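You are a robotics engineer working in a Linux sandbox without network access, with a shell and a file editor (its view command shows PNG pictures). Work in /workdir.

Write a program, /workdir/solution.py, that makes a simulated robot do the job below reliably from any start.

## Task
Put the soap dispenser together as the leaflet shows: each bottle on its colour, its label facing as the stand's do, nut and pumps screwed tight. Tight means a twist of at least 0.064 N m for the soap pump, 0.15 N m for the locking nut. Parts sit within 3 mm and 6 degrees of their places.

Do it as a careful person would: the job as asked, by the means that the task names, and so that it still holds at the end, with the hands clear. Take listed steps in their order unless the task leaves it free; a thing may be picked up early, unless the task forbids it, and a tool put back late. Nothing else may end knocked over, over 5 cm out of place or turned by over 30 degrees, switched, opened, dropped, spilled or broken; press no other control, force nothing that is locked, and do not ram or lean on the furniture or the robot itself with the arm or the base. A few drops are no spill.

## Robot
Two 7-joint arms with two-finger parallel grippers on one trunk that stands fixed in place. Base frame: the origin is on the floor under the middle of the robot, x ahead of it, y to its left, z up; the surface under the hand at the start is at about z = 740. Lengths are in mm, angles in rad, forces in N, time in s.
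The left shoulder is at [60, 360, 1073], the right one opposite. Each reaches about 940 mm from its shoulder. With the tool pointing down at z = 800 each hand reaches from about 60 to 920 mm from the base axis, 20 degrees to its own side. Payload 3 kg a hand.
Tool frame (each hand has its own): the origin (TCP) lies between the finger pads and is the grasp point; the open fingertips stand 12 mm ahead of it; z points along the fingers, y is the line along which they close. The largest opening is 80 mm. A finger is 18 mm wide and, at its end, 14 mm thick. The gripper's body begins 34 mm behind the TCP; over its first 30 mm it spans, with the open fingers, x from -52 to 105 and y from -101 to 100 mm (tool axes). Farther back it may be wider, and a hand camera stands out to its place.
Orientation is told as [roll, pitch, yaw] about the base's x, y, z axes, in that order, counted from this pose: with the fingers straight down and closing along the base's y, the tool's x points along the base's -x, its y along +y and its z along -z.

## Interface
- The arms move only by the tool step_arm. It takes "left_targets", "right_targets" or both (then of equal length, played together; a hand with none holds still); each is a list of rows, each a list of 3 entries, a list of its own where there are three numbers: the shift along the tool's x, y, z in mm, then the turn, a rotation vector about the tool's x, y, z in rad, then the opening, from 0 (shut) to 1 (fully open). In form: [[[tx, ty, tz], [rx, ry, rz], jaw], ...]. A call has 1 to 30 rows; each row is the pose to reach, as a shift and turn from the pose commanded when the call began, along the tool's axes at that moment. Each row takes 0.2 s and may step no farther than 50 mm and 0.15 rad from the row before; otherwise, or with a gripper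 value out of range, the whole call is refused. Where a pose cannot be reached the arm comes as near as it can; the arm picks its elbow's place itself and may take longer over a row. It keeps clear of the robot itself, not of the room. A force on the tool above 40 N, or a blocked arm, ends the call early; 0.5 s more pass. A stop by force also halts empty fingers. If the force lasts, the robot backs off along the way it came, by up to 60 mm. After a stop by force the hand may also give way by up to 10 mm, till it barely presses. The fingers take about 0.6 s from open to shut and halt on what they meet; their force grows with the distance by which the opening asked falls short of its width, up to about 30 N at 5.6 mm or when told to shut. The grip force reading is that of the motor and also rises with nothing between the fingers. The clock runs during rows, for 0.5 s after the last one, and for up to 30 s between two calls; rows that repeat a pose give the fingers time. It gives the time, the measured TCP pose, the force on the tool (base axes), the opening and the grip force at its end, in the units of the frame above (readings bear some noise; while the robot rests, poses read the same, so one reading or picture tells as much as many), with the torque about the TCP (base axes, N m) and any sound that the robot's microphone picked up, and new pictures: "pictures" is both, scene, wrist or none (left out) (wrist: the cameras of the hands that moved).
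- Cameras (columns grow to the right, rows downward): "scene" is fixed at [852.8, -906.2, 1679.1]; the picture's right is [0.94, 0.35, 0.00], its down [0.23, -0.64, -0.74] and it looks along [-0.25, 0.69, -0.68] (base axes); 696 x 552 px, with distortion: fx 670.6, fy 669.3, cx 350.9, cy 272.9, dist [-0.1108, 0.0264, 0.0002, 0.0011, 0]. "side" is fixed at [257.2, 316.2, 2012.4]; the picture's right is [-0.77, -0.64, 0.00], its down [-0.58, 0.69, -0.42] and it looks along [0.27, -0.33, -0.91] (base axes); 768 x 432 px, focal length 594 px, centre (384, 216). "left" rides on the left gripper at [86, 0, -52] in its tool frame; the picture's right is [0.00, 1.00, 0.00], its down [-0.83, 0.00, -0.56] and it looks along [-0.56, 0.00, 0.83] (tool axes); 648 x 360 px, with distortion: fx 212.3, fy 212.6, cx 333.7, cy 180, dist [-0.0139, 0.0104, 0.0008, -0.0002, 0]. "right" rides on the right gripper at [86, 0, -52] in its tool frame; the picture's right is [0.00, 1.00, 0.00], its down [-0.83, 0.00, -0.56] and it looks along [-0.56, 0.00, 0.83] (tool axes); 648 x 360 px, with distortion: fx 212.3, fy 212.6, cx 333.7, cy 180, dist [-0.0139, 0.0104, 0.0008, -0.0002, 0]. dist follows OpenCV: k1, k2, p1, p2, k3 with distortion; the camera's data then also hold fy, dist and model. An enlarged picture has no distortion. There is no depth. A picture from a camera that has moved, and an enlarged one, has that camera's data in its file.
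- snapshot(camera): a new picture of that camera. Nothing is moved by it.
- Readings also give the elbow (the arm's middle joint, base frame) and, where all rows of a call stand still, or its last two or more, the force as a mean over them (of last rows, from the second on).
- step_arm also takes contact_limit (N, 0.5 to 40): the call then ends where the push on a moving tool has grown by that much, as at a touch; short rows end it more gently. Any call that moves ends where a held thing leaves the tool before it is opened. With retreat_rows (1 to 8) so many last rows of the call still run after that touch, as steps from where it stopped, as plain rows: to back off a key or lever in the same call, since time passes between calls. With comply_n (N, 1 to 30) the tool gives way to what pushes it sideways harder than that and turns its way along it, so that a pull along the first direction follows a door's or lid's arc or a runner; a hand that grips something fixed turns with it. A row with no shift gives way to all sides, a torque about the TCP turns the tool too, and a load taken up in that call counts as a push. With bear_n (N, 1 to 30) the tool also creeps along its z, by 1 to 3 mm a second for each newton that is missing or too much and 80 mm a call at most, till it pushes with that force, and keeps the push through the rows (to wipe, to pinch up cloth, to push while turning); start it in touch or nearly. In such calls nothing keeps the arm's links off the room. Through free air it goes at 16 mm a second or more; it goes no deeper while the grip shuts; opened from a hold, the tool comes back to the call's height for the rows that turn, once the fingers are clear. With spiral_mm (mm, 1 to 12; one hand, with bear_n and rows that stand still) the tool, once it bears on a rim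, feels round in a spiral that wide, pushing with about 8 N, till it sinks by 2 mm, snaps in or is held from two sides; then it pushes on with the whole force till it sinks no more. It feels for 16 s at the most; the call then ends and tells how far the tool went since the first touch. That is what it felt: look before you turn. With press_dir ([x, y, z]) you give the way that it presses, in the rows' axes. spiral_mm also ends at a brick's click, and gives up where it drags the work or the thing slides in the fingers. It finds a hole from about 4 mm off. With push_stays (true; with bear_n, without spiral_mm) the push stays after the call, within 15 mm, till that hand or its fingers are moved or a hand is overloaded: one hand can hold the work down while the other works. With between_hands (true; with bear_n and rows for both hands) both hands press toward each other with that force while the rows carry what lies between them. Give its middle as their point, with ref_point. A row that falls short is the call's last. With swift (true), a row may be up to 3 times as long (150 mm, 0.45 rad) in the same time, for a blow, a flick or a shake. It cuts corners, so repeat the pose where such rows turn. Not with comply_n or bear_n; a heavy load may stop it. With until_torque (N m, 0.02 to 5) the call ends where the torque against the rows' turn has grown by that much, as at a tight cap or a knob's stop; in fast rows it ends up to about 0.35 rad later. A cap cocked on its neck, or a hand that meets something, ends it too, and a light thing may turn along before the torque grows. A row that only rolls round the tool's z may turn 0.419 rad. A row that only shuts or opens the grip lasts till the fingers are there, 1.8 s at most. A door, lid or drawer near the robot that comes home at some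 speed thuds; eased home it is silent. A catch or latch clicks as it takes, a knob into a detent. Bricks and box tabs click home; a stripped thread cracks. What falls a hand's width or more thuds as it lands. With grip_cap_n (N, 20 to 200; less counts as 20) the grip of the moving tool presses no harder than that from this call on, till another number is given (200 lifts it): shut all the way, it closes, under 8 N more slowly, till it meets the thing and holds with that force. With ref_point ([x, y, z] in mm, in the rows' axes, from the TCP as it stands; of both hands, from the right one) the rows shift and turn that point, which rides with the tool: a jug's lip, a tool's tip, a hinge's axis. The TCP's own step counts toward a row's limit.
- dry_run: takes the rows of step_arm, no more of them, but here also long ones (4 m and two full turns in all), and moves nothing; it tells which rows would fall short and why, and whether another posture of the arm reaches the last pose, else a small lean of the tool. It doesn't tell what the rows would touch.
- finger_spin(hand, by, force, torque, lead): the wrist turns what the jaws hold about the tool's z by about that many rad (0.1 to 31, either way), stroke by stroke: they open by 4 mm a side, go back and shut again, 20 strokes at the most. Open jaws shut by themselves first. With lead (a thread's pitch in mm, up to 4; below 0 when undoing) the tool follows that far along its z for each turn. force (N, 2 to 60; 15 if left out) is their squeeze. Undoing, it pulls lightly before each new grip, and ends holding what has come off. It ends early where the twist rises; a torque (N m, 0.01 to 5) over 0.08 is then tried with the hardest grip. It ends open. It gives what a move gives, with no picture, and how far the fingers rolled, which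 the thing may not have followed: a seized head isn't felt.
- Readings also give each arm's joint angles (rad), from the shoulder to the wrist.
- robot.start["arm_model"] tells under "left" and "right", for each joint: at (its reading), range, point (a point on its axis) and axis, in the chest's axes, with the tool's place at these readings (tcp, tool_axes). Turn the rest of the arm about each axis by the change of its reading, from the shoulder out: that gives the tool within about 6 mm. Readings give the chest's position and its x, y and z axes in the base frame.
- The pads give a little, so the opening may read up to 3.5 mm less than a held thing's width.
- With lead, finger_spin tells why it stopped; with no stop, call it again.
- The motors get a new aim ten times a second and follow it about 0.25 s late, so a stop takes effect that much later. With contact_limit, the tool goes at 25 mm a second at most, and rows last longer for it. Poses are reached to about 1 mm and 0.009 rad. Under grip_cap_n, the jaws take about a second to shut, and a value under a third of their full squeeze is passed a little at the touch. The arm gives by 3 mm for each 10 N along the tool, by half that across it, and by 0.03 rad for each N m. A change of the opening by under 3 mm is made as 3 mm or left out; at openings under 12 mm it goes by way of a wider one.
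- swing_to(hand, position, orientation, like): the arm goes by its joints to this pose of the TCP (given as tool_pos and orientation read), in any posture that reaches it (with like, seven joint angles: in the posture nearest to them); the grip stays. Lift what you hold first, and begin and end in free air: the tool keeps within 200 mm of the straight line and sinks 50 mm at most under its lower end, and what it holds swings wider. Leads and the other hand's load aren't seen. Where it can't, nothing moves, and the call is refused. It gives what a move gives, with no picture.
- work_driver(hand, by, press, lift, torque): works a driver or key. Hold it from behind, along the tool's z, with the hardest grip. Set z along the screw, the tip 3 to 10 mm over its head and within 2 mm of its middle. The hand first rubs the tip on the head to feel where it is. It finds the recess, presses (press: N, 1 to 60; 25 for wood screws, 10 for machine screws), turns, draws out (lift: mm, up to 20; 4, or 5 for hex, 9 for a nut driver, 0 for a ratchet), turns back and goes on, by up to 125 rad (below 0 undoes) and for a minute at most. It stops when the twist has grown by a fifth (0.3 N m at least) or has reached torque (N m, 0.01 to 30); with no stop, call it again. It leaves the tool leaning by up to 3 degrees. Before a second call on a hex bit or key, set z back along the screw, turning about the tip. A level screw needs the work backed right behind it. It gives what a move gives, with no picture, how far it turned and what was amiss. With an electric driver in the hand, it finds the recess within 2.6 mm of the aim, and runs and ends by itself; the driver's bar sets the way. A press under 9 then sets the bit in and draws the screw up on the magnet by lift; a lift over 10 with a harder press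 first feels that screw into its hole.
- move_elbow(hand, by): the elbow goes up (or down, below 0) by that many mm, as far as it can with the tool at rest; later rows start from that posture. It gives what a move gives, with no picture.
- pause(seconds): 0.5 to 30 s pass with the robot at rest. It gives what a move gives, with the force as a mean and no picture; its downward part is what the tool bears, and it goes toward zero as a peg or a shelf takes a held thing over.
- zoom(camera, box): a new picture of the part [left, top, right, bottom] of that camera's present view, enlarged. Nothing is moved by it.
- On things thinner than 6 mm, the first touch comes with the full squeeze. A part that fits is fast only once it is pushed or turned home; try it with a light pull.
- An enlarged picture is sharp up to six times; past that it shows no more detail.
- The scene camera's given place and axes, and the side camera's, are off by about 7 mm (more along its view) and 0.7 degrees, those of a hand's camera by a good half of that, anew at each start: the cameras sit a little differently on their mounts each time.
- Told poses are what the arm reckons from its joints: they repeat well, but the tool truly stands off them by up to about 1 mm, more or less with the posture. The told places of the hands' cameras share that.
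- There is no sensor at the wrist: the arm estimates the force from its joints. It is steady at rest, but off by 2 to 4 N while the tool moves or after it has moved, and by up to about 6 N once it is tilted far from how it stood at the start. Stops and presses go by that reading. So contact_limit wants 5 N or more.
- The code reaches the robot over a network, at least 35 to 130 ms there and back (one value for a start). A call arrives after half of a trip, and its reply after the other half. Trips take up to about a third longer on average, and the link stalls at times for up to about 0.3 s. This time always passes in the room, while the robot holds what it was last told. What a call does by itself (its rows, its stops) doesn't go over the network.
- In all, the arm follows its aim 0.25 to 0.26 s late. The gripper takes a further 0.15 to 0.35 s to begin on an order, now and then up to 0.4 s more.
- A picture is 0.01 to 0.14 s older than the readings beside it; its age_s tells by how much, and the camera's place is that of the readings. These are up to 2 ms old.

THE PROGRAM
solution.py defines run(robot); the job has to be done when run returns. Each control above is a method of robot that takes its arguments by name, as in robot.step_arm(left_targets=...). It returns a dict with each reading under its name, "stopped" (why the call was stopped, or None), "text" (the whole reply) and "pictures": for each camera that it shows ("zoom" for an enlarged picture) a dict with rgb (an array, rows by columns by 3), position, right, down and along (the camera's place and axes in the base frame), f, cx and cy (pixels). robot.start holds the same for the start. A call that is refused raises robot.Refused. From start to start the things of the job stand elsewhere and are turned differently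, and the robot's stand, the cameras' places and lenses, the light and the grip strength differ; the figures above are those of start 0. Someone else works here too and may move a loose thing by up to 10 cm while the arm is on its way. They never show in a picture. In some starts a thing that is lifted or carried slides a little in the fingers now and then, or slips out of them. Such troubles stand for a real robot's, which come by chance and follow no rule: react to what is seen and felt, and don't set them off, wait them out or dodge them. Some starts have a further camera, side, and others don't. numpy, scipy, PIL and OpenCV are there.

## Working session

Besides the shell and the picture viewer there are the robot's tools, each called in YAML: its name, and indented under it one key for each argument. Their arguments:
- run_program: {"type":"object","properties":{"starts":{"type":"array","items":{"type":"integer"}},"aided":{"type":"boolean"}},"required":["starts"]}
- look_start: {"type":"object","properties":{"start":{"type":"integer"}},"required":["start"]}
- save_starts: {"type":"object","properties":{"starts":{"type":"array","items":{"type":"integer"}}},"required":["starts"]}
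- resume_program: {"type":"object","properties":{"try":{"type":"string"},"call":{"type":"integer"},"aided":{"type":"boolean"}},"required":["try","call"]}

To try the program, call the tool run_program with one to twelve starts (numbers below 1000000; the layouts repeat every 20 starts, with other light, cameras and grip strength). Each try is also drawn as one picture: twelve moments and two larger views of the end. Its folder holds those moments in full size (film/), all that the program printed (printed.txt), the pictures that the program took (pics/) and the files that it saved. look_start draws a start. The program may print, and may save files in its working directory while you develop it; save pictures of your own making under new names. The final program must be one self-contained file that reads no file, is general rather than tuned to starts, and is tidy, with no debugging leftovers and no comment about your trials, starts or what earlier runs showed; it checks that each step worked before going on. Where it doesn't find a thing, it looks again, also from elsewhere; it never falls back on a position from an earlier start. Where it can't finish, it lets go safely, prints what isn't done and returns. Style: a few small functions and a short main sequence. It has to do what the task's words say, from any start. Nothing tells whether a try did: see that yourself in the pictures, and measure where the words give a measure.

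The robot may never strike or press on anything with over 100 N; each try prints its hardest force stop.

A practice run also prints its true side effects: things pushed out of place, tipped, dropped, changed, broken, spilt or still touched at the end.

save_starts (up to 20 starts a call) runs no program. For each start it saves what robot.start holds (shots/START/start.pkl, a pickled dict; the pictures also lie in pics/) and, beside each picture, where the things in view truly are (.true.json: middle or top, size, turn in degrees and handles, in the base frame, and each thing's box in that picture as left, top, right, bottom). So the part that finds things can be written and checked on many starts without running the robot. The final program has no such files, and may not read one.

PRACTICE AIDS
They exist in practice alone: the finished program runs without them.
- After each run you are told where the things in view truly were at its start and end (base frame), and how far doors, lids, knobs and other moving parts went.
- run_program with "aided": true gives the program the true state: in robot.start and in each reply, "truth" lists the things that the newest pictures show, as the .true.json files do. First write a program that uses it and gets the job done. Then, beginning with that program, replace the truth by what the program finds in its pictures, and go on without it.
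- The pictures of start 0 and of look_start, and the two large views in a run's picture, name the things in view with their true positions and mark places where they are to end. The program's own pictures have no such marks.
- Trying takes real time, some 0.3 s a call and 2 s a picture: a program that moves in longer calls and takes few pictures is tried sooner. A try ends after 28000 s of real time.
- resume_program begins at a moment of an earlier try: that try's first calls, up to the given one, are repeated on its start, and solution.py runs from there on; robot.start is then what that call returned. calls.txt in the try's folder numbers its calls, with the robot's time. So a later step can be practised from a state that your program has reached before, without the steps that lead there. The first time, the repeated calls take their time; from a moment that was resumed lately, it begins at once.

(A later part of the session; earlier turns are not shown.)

View /workdir/v/scene_0.png

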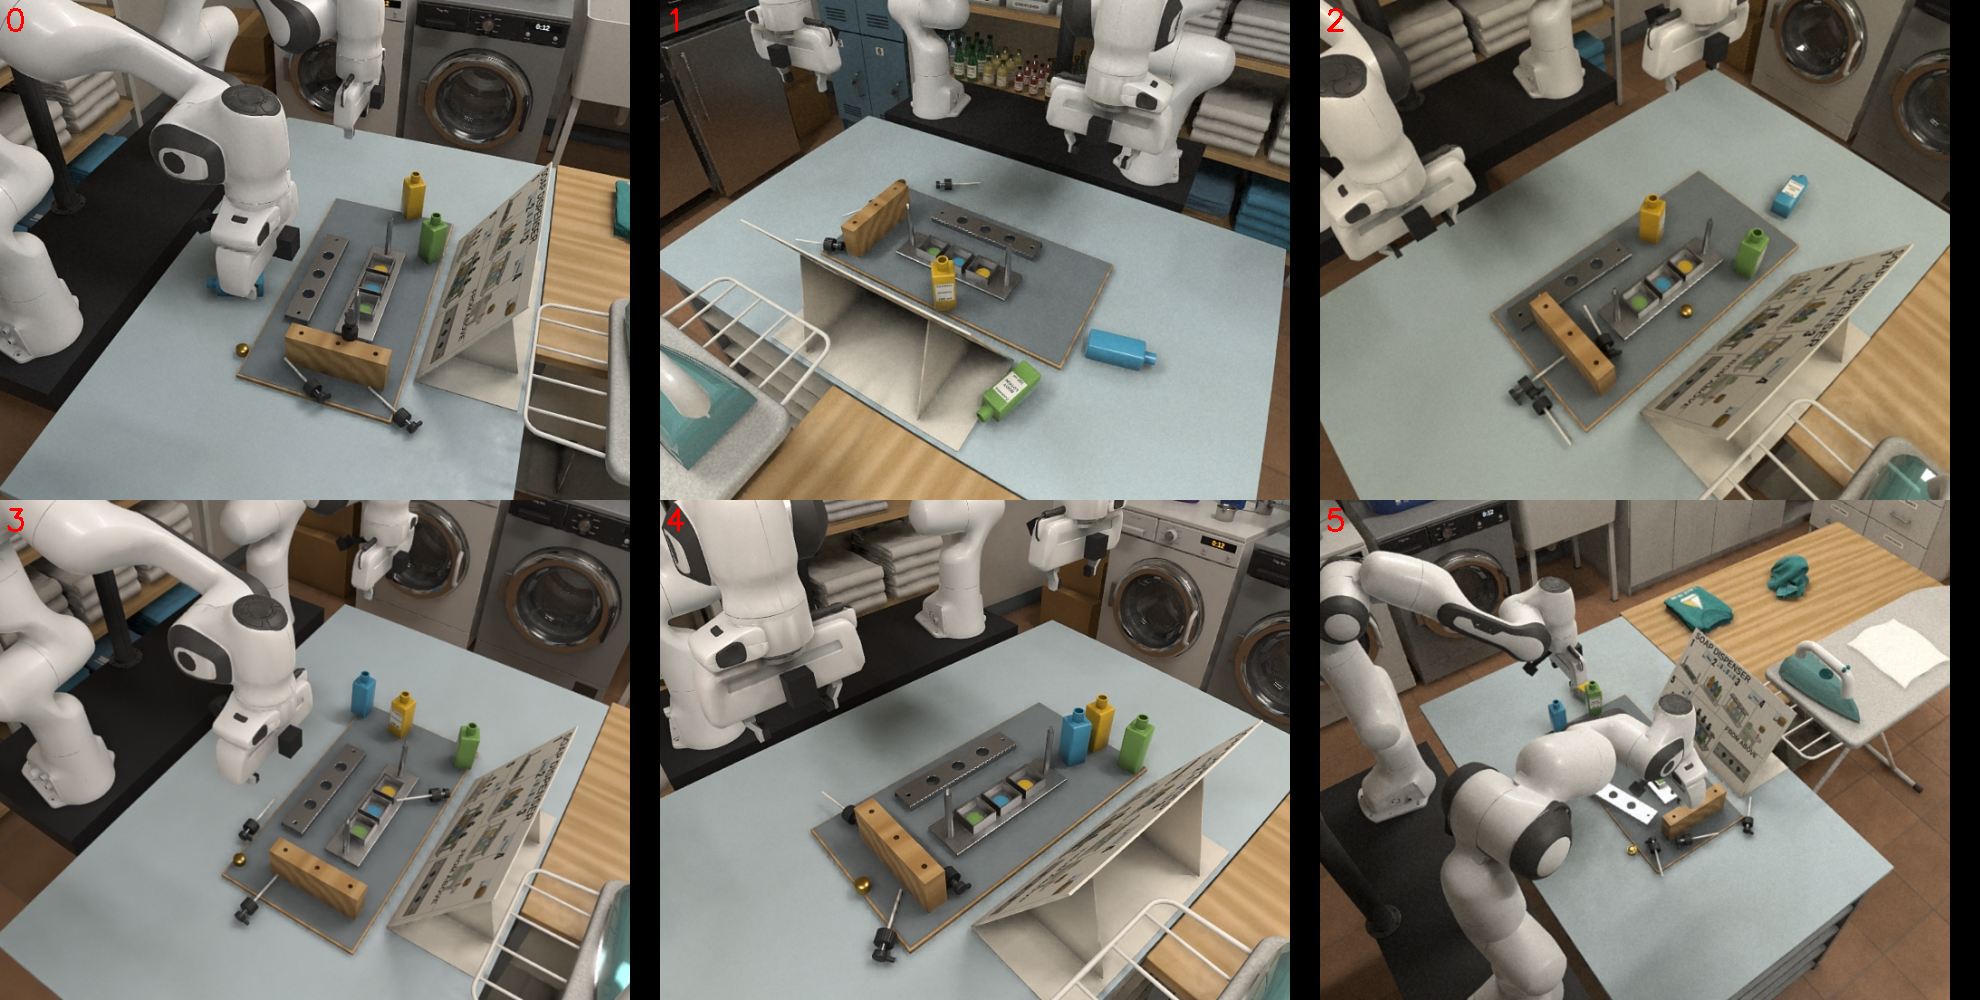

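View /workdir/v/scene_6.png

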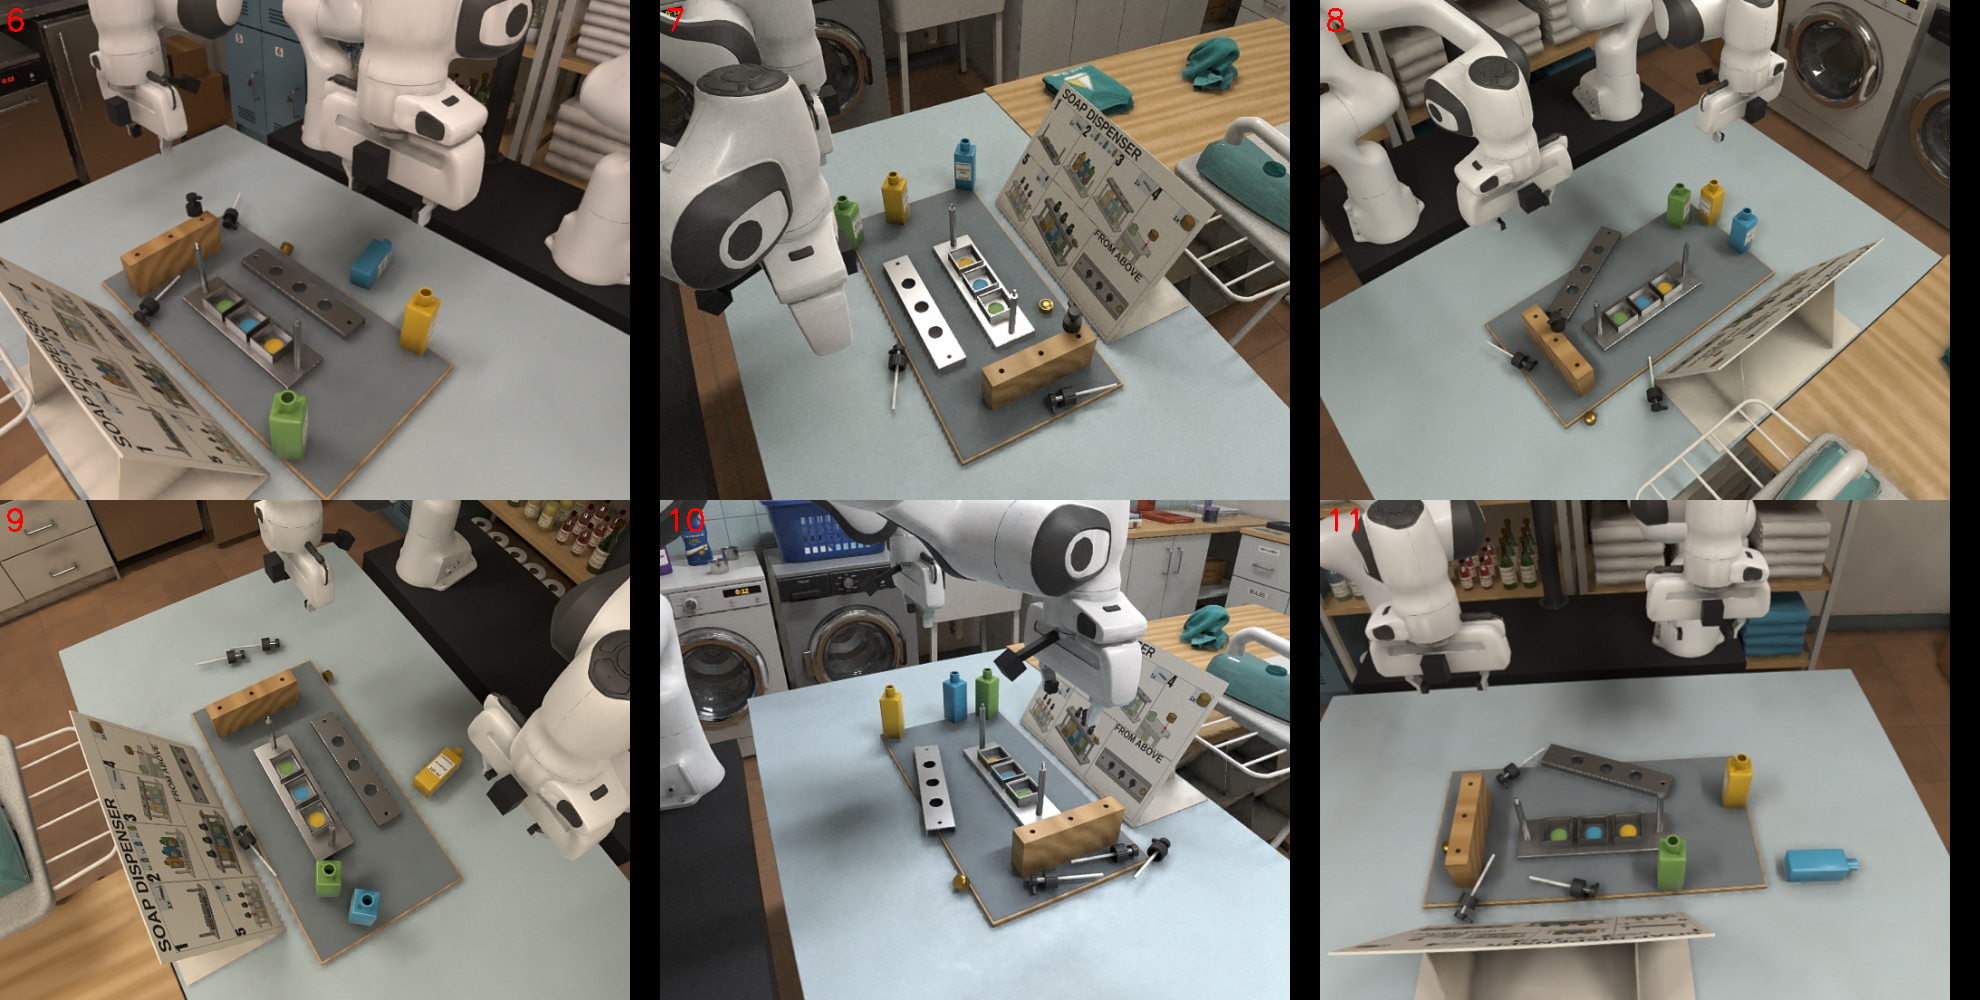

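View /workdir/v/scene_12.png

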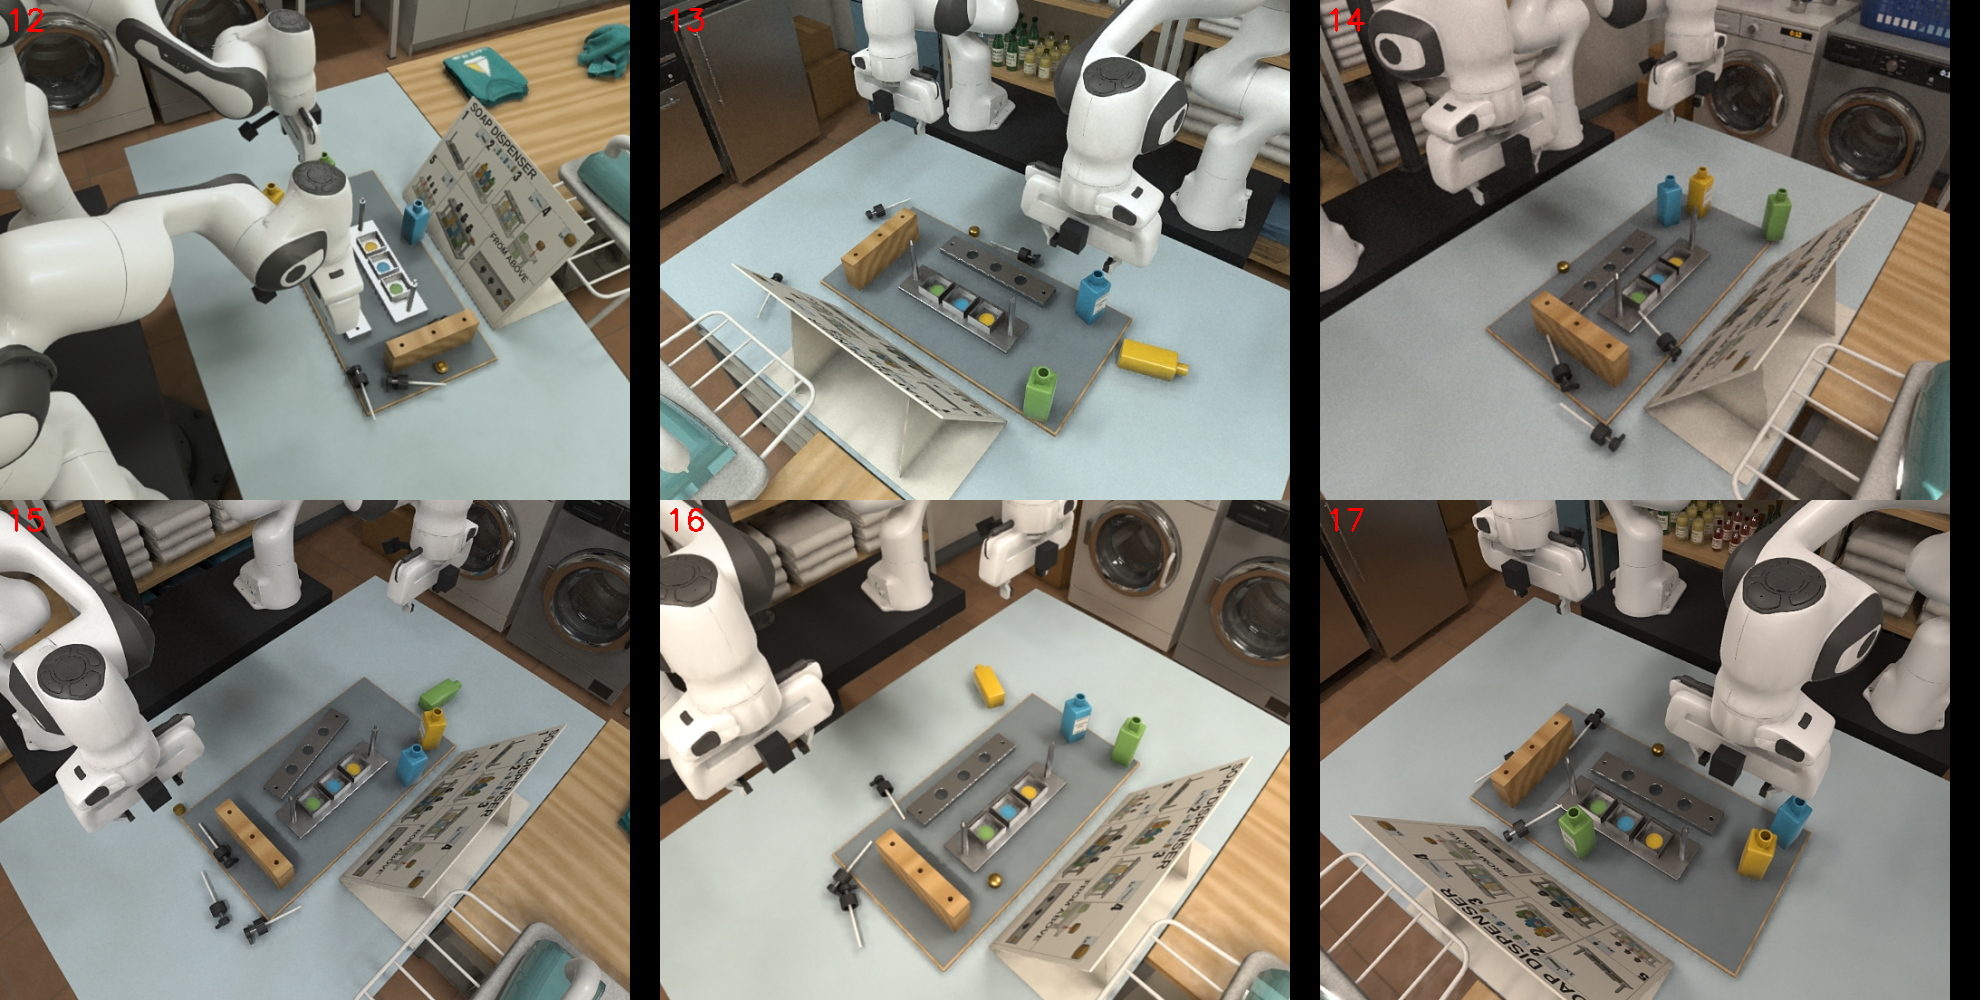

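```bash
cd /workdir; cat > solution.py <<'EOF'
import numpy as np, cv2, pickle
def proj(p,X):
    d=np.array(X,float)-p['position']; z=d@p['along']
    x,y=d@p['right']/z,d@p['down']/z
    k=p.get('dist',np.zeros(5)); r=x*x+y*y; s=1+k[0]*r+k[1]*r*r
    return p['cx']+p['f']*x*s,p['cy']+p['f']*y*s
def run(robot):
    s=robot.start
    print(s.get('truth'))
    def z(cam,X,h):
        u,v=proj(s['pictures'][cam],X)
        H,W=s['pictures'][cam]['rgb'].shape[:2]
        w=h*W/H
        try:
            r=robot.zoom(camera=cam,box=[int(max(0,u-w)),int(max(0,v-h)),int(min(W,u+w)),int(min(H,v+h))])
            p=r['pictures']['zoom']
            print({a:(b if a!='rgb' else b.shape) for a,b in p.items()}, r['text'])
        except robot.Refused as e: print(e)
    r=robot.step_arm(left_targets=[[[0,10*i,-10*i],[0,0,0],1] for i in range(1,11)],right_targets=[[[0,15*i,0],[0,-0.15*i,0],1] for i in range(1,11)],pictures='both')
    print(r['text'])
    s=r
    z('scene',[910,110,873],150)
    z('scene',[705,110,780],100)
    z('scene',[585,110,760],80)
    z('scene',[790,13,759],30)
    z('scene',[489,3,752],50)
    z('scene',[747,-171,764],50)
    z('scene',[772,-81,842],40)
    z('scene',[815,396,811],45)
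EOF
```

```text
(no output)
```

run_program:
  starts: [7]
  aided: true

```text
start 7: the program ran to its end; ended at 3 s after 9 calls; force stops 0; side effects: none; picture: runs/002_start7/film.png
truly, at the start (base frame, mm): yellow dispenser bottle middle [638.0, 361.0, 811.0], turned 51.0 degrees; blue dispenser bottle middle [815.0, 396.0, 811.0], turned -38.0 degrees; green dispenser bottle middle [526.0, 337.0, 811.0], turned 47.0 degrees; locking bar middle [585.0, 110.0, 758.0], turned -90.0 degrees; soap pump middle [772.0, -81.0, 812.0], turned 166.0 degrees; soap pump middle [489.0, 3.0, 752.0], turned 157.0 degrees; soap pump middle [747.0, -171.0, 764.0], turned -103.0 degrees; locking nut middle [790.0, 13.0, 759.0], turned -172.0 degrees; dispenser stand middle [705.0, 110.0, 813.0], turned -90.0 degrees; dispenser work board middle [675.0, 110.0, 784.0], turned -90.0 degrees
truly, at the end (base frame, mm): yellow dispenser bottle middle [638.0, 361.0, 811.0], turned 51.0 degrees; blue dispenser bottle middle [815.0, 396.0, 811.0], turned -38.0 degrees; green dispenser bottle middle [526.0, 337.0, 811.0], turned 47.0 degrees; locking bar middle [585.0, 110.0, 758.0], turned -90.0 degrees; soap pump middle [772.0, -81.0, 812.0], turned 166.0 degrees; soap pump middle [489.0, 3.0, 752.0], turned 157.0 degrees; soap pump middle [747.0, -171.0, 764.0], turned -103.0 degrees; locking nut middle [790.0, 13.0, 759.0], turned -172.0 degrees; dispenser work board middle [675.0, 110.0, 784.0], turned -90.0 degrees; dispenser stand middle [705.0, 110.0, 813.0], turned -90.0 degrees
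chest axes: [[1.0, 0.0, -0.0001], [0.0, 1.0, 0.0], [0.0001, 0.0, 1.0]]
{'position': array([ 395.5, -483.1, 1553.9]), 'right': array([ 0.8946, -0.4468,  0.    ]), 'down': array([-0.3226, -0.646 , -0.6918]), 'along': array([ 0.3091,  0.6189, -0.7221]), 'f': 1094.7, 'cx': 130.3, 'cy': 363.3, 'age_s': 0.086, 'rgb': (549, 696, 3)} 1.76 times; it has an f, cx and cy of its own
{'position': array([ 395.5, -483.1, 1553.9]), 'right': array([ 0.8946, -0.4468,  0.    ]), 'down': array([-0.3226, -0.646 , -0.6918]), 'along': array([ 0.3091,  0.6189, -0.7221]), 'f': 1686.0, 'cx': 328.5, 'cy': 188.6, 'age_s': 0.069, 'rgb': (549, 696, 3)} 2.72 times; it has an f, cx and cy of its own
{'position': array([ 395.5, -483.1, 1553.9]), 'right': array([ 0.8946, -0.4468,  0.    ]), 'down': array([-0.3226, -0.646 , -0.6918]), 'along': array([ 0.3091,  0.6189, -0.7221]), 'f': 2096.5, 'cx': 554.0, 'cy': 54.3, 'age_s': 0.043, 'rgb': (549, 696, 3)} 3.38 times; it has an f, cx and cy of its own
{'position': array([ 395.5, -483.1, 1553.9]), 'right': array([ 0.8946, -0.4468,  0.    ]), 'down': array([-0.3226, -0.646 , -0.6918]), 'along': array([ 0.3091,  0.6189, -0.7221]), 'f': 5621.8, 'cx': -385.6, 'cy': -291.9, 'age_s': 0.047, 'rgb': (549, 696, 3)} 9.06 times; it has an f, cx and cy of its own
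{'position': array([ 395.5, -483.1, 1553.9]), 'right': array([ 0.8946, -0.4468,  0.    ]), 'down': array([-0.3226, -0.646 , -0.6918]), 'along': array([ 0.3091,  0.6189, -0.7221]), 'f': 3293.1, 'cx': 838.5, 'cy': -491.4, 'age_s': 0.097, 'rgb': (549, 696, 3)} 5.31 times; it has an f, cx and cy of its own
{'position': array([ 395.5, -483.1, 1553.9]), 'right': array([ 0.8946, -0.4468,  0.    ]), 'down': array([-0.3226, -0.646 , -0.6918]), 'along': array([ 0.3091,  0.6189, -0.7221]), 'f': 3260.3, 'cx': -304.8, 'cy': -592.9, 'age_s': 0.09, 'rgb': (549, 696, 3)} 5.26 times; it has an f, cx and cy of its own
{'position': array([ 395.5, -483.1, 1553.9]), 'right': array([ 0.8946, -0.4468,  0.    ]), 'down': array([-0.3226, -0.646 , -0.6918]), 'along': array([ 0.3091,  0.6189, -0.7221]), 'f': 4186.5, 'cx': -397.5, 'cy': -251.3, 'age_s': 0.094, 'rgb': (549, 696, 3)} 6.75 times; it has an f, cx and cy of its own
{'position': array([ 395.5, -483.1, 1553.9]), 'right': array([ 0.8946, -0.4468,  0.    ]), 'down': array([-0.3226, -0.646 , -0.6918]), 'along': array([ 0.3091,  0.6189, -0.7221]), 'f': 3733.7, 'cx': 405.2, 'cy': 862.2, 'age_s': 0.088, 'rgb': (549, 696, 3)} 6.02 times; it has an f, cx and cy of its own
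```

```bash
cd /workdir; ls runs/002_start7 runs/002_start7/*/; cat runs/002_start7/calls.txt | cut -c1-200; head -c 600 runs/002_start7/printed.txt; sed -n 2,22p runs/002_start7/printed.txt; cat > mont.py <<'EOF'
import sys,cv2,numpy as np,os
def mont(files,out,cols=3,w=660,h=520,label=True):
    ims=[]
    for f in files:
        im=cv2.imread(f) if isinstance(f,str) else f
        k=min(w/im.shape[1],h/im.shape[0]); im=cv2.resize(im,None,fx=k,fy=k,interpolation=cv2.INTER_AREA if k<1 else cv2.INTER_CUBIC)
        if label and isinstance(f,str): cv2.putText(im,os.path.basename(f)[:-4],(5,18),0,.6,(0,0,255),2)
        ims.append(im)
    h=max(i.shape[0] for i in ims); w=max(i.shape[1] for i in ims)
    cs=[]
    for im in ims:
        c=np.zeros((h,w,3),np.uint8); c[:im.shape[0],:im.shape[1]]=im; cs.append(c)
    cols=min(cols,len(cs))
    while len(cs)%cols: cs.append(cs[0]*0)
    cv2.imwrite(out,np.vstack([np.hstack(cs[i:i+cols]) for i in range(0,len(cs),cols)]))
if __name__=='__main__':
    mont(sys.argv[4:],sys.argv[1],int(sys.argv[2]),int(sys.argv[3]),int(sys.argv[3]))
EOF
python3 mont.py v/a.png 3 660 runs/002_start7/pics/*zoom*.png
```

```text
runs/002_start7:
calls.txt
film
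film.png
pics
printed.txt
solution.py

runs/002_start7/film/:
00_0s.png
01_0s.png
02_0s.png
03_3s.png
04_3s.png
05_3s.png
06_3s.png
07_3s.png
08_3s.png
09_3s.png
10_3s.png
11_3s.png

runs/002_start7/pics/:
000_left.json
000_left.png
000_right.json
000_right.png
000_scene.json
000_scene.png
000_side.json
000_side.png
001_left.json
001_left.png
001_right.json
001_right.png
001_scene.json
001_scene.png
002_zoom.json
002_zoom.png
003_zoom.json
003_zoom.png
004_zoom.json
004_zoom.png
005_zoom.json
005_zoom.png
006_zoom.json
006_zoom.png
007_zoom.json
007_zoom.png
008_zoom.json
008_zoom.png
009_zoom.json
009_zoom.png
1 2.9 s step_arm
2 3.0 s zoom
3 3.0 s zoom
4 3.1 s zoom
5 3.2 s zoom
6 3.2 s zoom
7 3.3 s zoom
8 3.3 s zoom
9 3.4 s zoom
[{'name': 'yellow dispenser bottle', 'centre': [638.0, 361.0, 811.0], 'size': [42.0, 42.0, 121.0], 'yaw': 51.0, 'tilt': 0, 'foot_top_z': [751.0, 872.0]}, {'name': 'blue dispenser bottle', 'centre': [815.0, 396.0, 811.0], 'size': [42.0, 42.0, 121.0], 'yaw': -38.0, 'tilt': 0, 'foot_top_z': [751.0, 872.0]}, {'name': 'green dispenser bottle', 'centre': [526.0, 337.0, 811.0], 'size': [42.0, 42.0, 121.0], 'yaw': 47.0, 'tilt': 0, 'foot_top_z': [751.0, 872.0]}, {'name': 'locking bar', 'centre': [585.0, 110.0, 758.0], 'size': [264.0, 52.0, 15.0], 'yaw': -90.0, 'tilt': 0, 'foot_top_z': [751.0, 766.0]}, time_s: 2.9
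left_tool_pos: [490.4, 393.2, 1144.7]
left_orientation: [0.0, 0.0, 0.0]
left_contact_force: [2.2, 0.4, -1.0]
left_torque: [0.01, 0.25, -0.03]
left_grip_width: 79.9
left_finger_force: 0.1
left_joint angles: [-0.024, -0.4, -0.047, 2.295, -0.019, 1.246, -0.061]
left_elbow: [13.0, 363.1, 1396.0]
right_tool_pos: [405.8, 78.8, 1078.8]
right_orientation: [-0.012, -1.451, 0.014]
right_contact_force: [2.3, -0.3, -0.7]
right_torque: [0.17, -0.01, 0.26]
right_grip_width: 79.9
right_finger_force: 0.1
right_joint angles: [-0.504, -1.18, 1.443, 2.454, -0.817, 0.218, 2.072]
right_elbow: [-153.0, -148.8, 1203.1]
right hand out of reach, approached as far as the arm can: row 10 (row 10: the arm would meet the robot's body; short by 4.0 mm and 0.052 rad)
left joints allow a turn about the tool's z of: [4.538, -2.269]
right joints allow a turn about the tool's z of: [0.0, -5.934]
chest position: [0.1, 0.0, 1073.1]
```

View /workdir/v/a.png

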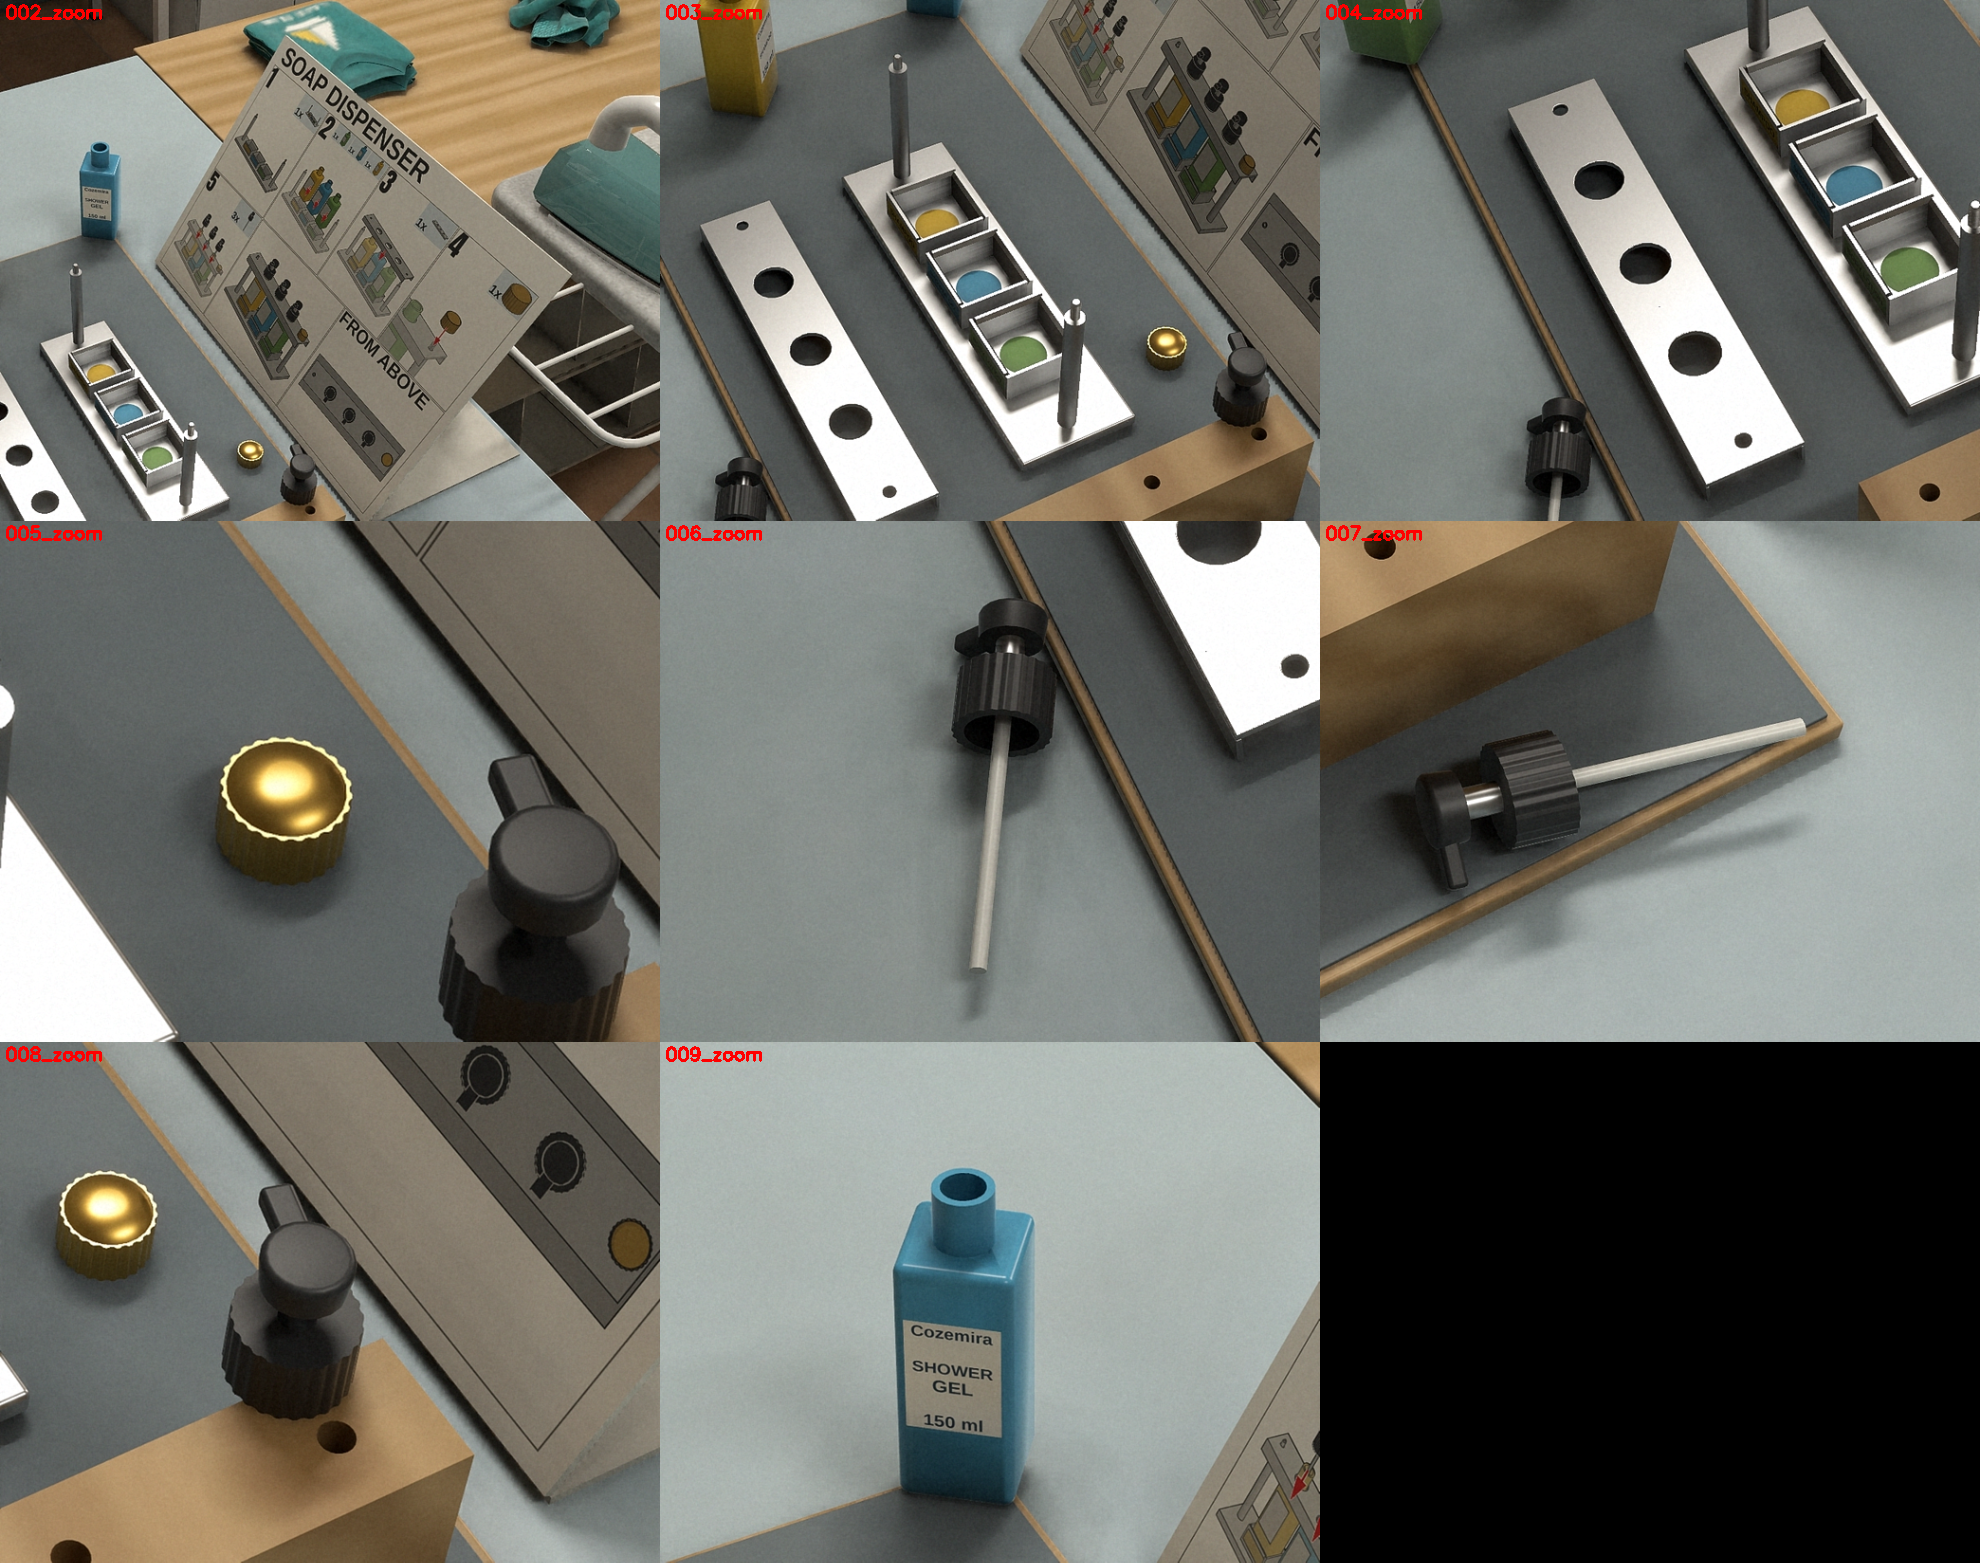

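```bash
cd /workdir; cat > ex_lib.py <<'EOF'
import numpy as np, cv2, pickle, time
from scipy.spatial.transform import Rotation as Rot
R0=np.diag([-1.,1,-1])
def Rrpy(o): return Rot.from_euler('xyz',o).as_matrix()@R0
def rpy(R): return Rot.from_matrix(R@R0.T).as_euler('xyz')
def proj(p,X):
    d=np.array(X,float)-p['position']; z=d@p['along']
    x,y=d@p['right']/z,d@p['down']/z
    k=p.get('dist',np.zeros(5)); r=x*x+y*y; s=1+k[0]*r+k[1]*r*r
    return p['cx']+p['f']*x*s,p['cy']+p['f']*y*s
class B:
    def __init__(s,robot):
        s.r=robot; s.last=robot.start; s.jaw={'left':1,'right':1}
    def pose(s,h): return np.array(s.last[h+'_tool_pos']),Rrpy(s.last[h+'_orientation'])
    def go(s,h,p=None,R=None,jaw=None,v=40,w=.14,hold=0,show=False,**kw):
        p0,Ra=s.pose(h)
        p=p0 if p is None else np.array(p,float); R=Ra if R is None else R
        if jaw is not None: s.jaw[h]=jaw
        d=Ra.T@(p-p0); rv=Rot.from_matrix(Ra.T@R).as_rotvec()
        n=int(max(1,np.ceil(np.linalg.norm(d)/v),np.ceil(np.linalg.norm(rv)/w)))
        m=min(n,30-hold)
        rows=[[(d*i/n).tolist(),(rv*i/n).tolist(),s.jaw[h]] for i in range(1,m+1)]
        rows+=[rows[-1]]*hold
        s.last=s.r.step_arm(**{h+'_targets':rows},**kw)
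        if show or s.last['stopped'] or 'reach' in s.last['text']: print(s.brief(h))
        if m<n and not s.last['stopped']: return s.go(h,p,R,jaw,v,w,hold,show,**kw)
        return s.last
    def brief(s,h):
        o='left' if h=='right' else 'right'
        return ' | '.join(l for l in s.last['text'].split('\n') if not l.startswith((o,'chest',h+'_elbow')))
    def snap(s,h):
        s.pic=s.r.snapshot(camera=h)['pictures'][h]; return s.pic
    def zoom(s,cam,X,k):
        u,v=proj(s.pic,X); H,W=s.pic['rgb'].shape[:2]
        w,h=W/k,H/k
        l=np.clip(u-w/2,0,W-w); t=np.clip(v-h/2,0,H-h)
        return s.r.zoom(camera=cam,box=[int(l),int(t),int(l+w),int(t+h)])['pictures']['zoom']
    def aim(s,h,X,dist,az,el):
        "camera at dist from X, looking at azimuth az, el below the horizon"
        R=Rrpy([0,-(np.radians(55.9)-el),az])
        al=R@np.array([-.56,0,.83]); c=np.array(X)-al*dist
        s.go(h,c-R@np.array([86,0,-52.]),R); return s.snap(h)
EOF
cat ex_lib.py - > solution.py <<'EOF'
def run(robot):
    b=B(robot)
    b.go('left',[450,400,1100])
    b.aim('right',[880,-16,873],400,0,np.radians(30))
    b.zoom('right',[880,-16,873],2.2)
    for y in (140,0,-140):
        for x,z in ((900,930),(840,800)):
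            b.zoom('right',[x,-16+y,z],4.2)
    b.aim('right',[655,-40,790],330,0,np.radians(30))
    b.zoom('right',[655,-40,810],3)
    b.zoom('right',[655,-40,770],5)
    b.zoom('right',[655,-155,860],6)
    b.zoom('right',[655,75,860],6)
    print(b.last['text'])
    print(robot.dry_run(right_targets=[[[0,0,50],[0,0,0],1],[[0,0,950],[0,0,0],1]]))
EOF
```

```text
(no output)
```

run_program:
  starts: [0]
  aided: true

```text
start 0: the program ran to its end; ended at 7 s after 17 calls; force stops 0; side effects: none; picture: runs/003_start0/film.png
truly, at the start (base frame, mm): yellow dispenser bottle middle [670.0, 245.0, 811.0], turned 125.0 degrees; blue dispenser bottle middle [376.0, -123.0, 761.0], turned 19.0 degrees; green dispenser bottle middle [746.0, 110.0, 811.0], turned -130.0 degrees; locking bar middle [535.0, -40.0, 758.0], turned -90.0 degrees; soap pump middle [769.0, -301.0, 754.0], turned 60.0 degrees; soap pump middle [662.0, -229.0, 812.0], turned -143.0 degrees; soap pump middle [604.0, -302.0, 764.0], turned 58.0 degrees; locking nut middle [461.0, -271.0, 748.0], turned 126.0 degrees; dispenser stand middle [655.0, -40.0, 813.0], turned -90.0 degrees; dispenser work board middle [625.0, -40.0, 784.0], turned -90.0 degrees; soap dispenser leaflet middle [891.0, -16.0, 873.0], turned -91.0 degrees
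truly, at the end (base frame, mm): yellow dispenser bottle middle [670.0, 245.0, 811.0], turned 125.0 degrees; blue dispenser bottle middle [376.0, -123.0, 761.0], turned 19.0 degrees; green dispenser bottle middle [746.0, 110.0, 811.0], turned -130.0 degrees; locking bar middle [535.0, -40.0, 758.0], turned -90.0 degrees; soap pump middle [769.0, -301.0, 754.0], turned 60.0 degrees; soap pump middle [662.0, -229.0, 812.0], turned -143.0 degrees; soap pump middle [604.0, -302.0, 764.0], turned 58.0 degrees; locking nut middle [461.0, -271.0, 748.0], turned 126.0 degrees; dispenser work board middle [625.0, -40.0, 784.0], turned -90.0 degrees; dispenser stand middle [655.0, -40.0, 813.0], turned -90.0 degrees; soap dispenser leaflet middle [891.0, -16.0, 873.0], turned -91.0 degrees
.0, 1388.0]
right_tool_pos: [469.0, -40.1, 947.3]
right_orientation: [0.002, -0.456, 0.0]
right_contact_force: [-0.8, -0.2, -0.6]
right_torque: [-0.02, 0.0, 0.1]
right_grip_width: 79.9
right_finger_force: 0.1
right_joint angles: [0.365, 0.023, 0.29, 2.487, -0.834, 0.375, 1.396]
right_elbow: [132.0, -307.1, 1386.8]
right joints allow a turn about the tool's z of: [0.524, -4.887]
chest position: [0.1, -0.0, 1073.0]
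chest axes: [[1.0, 0.0, 0.0], [0.0, 1.0, 0.0], [0.0, 0.0, 1.0]]
{'stopped': None, 'text': 'right hand would fall short: row 2 (row 2: joint 2 at its end (1 is at the shoulder); short by 438.0 mm and 0.0 rad; no clear posture reaches the last pose from here)', 'right hand would fall short': 'row 2 (row 2: joint 2 at its end (1 is at the shoulder); short by 438.0 mm and 0.0 rad; no clear posture reaches the last pose from here)', 'truth': [{'name': 'yellow dispenser bottle', 'centre': [670.0, 245.0, 811.0], 'size': [42.0, 42.0, 121.0], 'yaw': 125.0, 'tilt': 0, 'foot_top_z': [751.0, 872.0]}, {'name': 'blue dispenser bottle', 'centre': [376.0, -123.0, 761.0], 'size': [42.0, 42.0, 121.0], 'yaw': 19.0, 'tilt': 90, 'foot_top_z': [740.0, 782.0]}, {'name': 'green dispenser bottle', 'centre': [746.0, 110.0, 811.0], 'size': [42.0, 42.0, 121.0], 'yaw': -130.0, 'tilt': 0, 'foot_top_z': [751.0, 872.0]}, {'name': 'locking bar', 'centre': [535.0, -40.0, 758.0], 'size': [264.0, 52.0, 15.0], 'yaw': -90.0, 'tilt': 0, 'foot_top_z': [751.0, 766.0]}, {'name': 'soap pump', 'centre': [769.0, -301.0, 754.0], 'size': [30.0, 37.0, 116.0], 'yaw': 60.0, 'tilt': 90, 'foot_top_z': [736.0, 772.0]}, {'name': 'soap pump', 'centre': [662.0, -229.0, 812.0], 'size': [30.0, 37.0, 116.0], 'yaw': -143.0, 'tilt': 3, 'foot_top_z': [752.0, 871.0]}, {'name': 'soap pump', 'centre': [604.0, -302.0, 764.0], 'size': [30.0, 37.0, 116.0], 'yaw': 58.0, 'tilt': 90, 'foot_top_z': [742.0, 786.0]}, {'name': 'locking nut', 'centre': [461.0, -271.0, 748.0], 'size': [25.0, 25.0, 17.0], 'yaw': 126.0, 'tilt': 0, 'foot_top_z': [740.0, 757.0]}, {'name': 'dispenser work board', 'centre': [625.0, -40.0, 784.0], 'size': [580.0, 300.0, 89.0], 'yaw': -90.0, 'tilt': 0, 'foot_top_z': [740.0, 829.0]}, {'name': 'dispenser stand', 'centre':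 [655.0, -40.0, 813.0], 'size': [270.0, 80.0, 125.0], 'yaw': -90.0, 'tilt': 0, 'foot_top_z': [751.0, 876.0]}, {'name': 'soap dispenser leaflet', 'centre': [891.0, -16.0, 873.0], 'size': [420.0, 193.0, 265.0], 'yaw': -91.0, 'tilt': 0, 'foot_top_z': [740.0, 1005.0]}], 'pictures': {}}
```

```bash
cd /workdir; head -c 1500 runs/003_start0/printed.txt; python3 -c "
from mont import *
import glob
fs=sorted(glob.glob('runs/003_start0/pics/*zoom.png'))
mont([cv2.imread(f)[::-1,::-1].copy() for f in fs],'v/a.png',3,648,360)
"
```

```text
time_s: 6.5
left_tool_pos: [449.3, 399.9, 1099.5]
left_orientation: [0.0, 0.0, 0.0]
left_contact_force: [-0.6, 1.3, -0.5]
left_torque: [-0.07, -0.02, -0.06]
left_grip_width: 79.9
left_finger_force: 0.0
left_joint angles: [0.077, -0.511, -0.161, 2.499, -0.086, 1.15, -0.03]
left_elbow: [-22.0, 379.0, 1388.0]
right_tool_pos: [469.0, -40.1, 947.3]
right_orientation: [0.002, -0.456, 0.0]
right_contact_force: [-0.8, -0.2, -0.6]
right_torque: [-0.02, 0.0, 0.1]
right_grip_width: 79.9
right_finger_force: 0.1
right_joint angles: [0.365, 0.023, 0.29, 2.487, -0.834, 0.375, 1.396]
right_elbow: [132.0, -307.1, 1386.8]
right joints allow a turn about the tool's z of: [0.524, -4.887]
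chest position: [0.1, -0.0, 1073.0]
chest axes: [[1.0, 0.0, 0.0], [0.0, 1.0, 0.0], [0.0, 0.0, 1.0]]
{'stopped': None, 'text': 'right hand would fall short: row 2 (row 2: joint 2 at its end (1 is at the shoulder); short by 438.0 mm and 0.0 rad; no clear posture reaches the last pose from here)', 'right hand would fall short': 'row 2 (row 2: joint 2 at its end (1 is at the shoulder); short by 438.0 mm and 0.0 rad; no clear posture reaches the last pose from here)', 'truth': [{'name': 'yellow dispenser bottle', 'centre': [670.0, 245.0, 811.0], 'size': [42.0, 42.0, 121.0], 'yaw': 125.0, 'tilt': 0, 'foot_top_z': [751.0, 872.0]}, {'name': 'blue dispenser bottle', 'centre': [376.0, -123.0, 761.0], 'size': [42.0, 42.0, 121.0], 'yaw': 19.0, 'tilt': 90, 'foot_top_z': [740.0, 782.0]}, {'name': 'green dispenser bottle', 'ce
```

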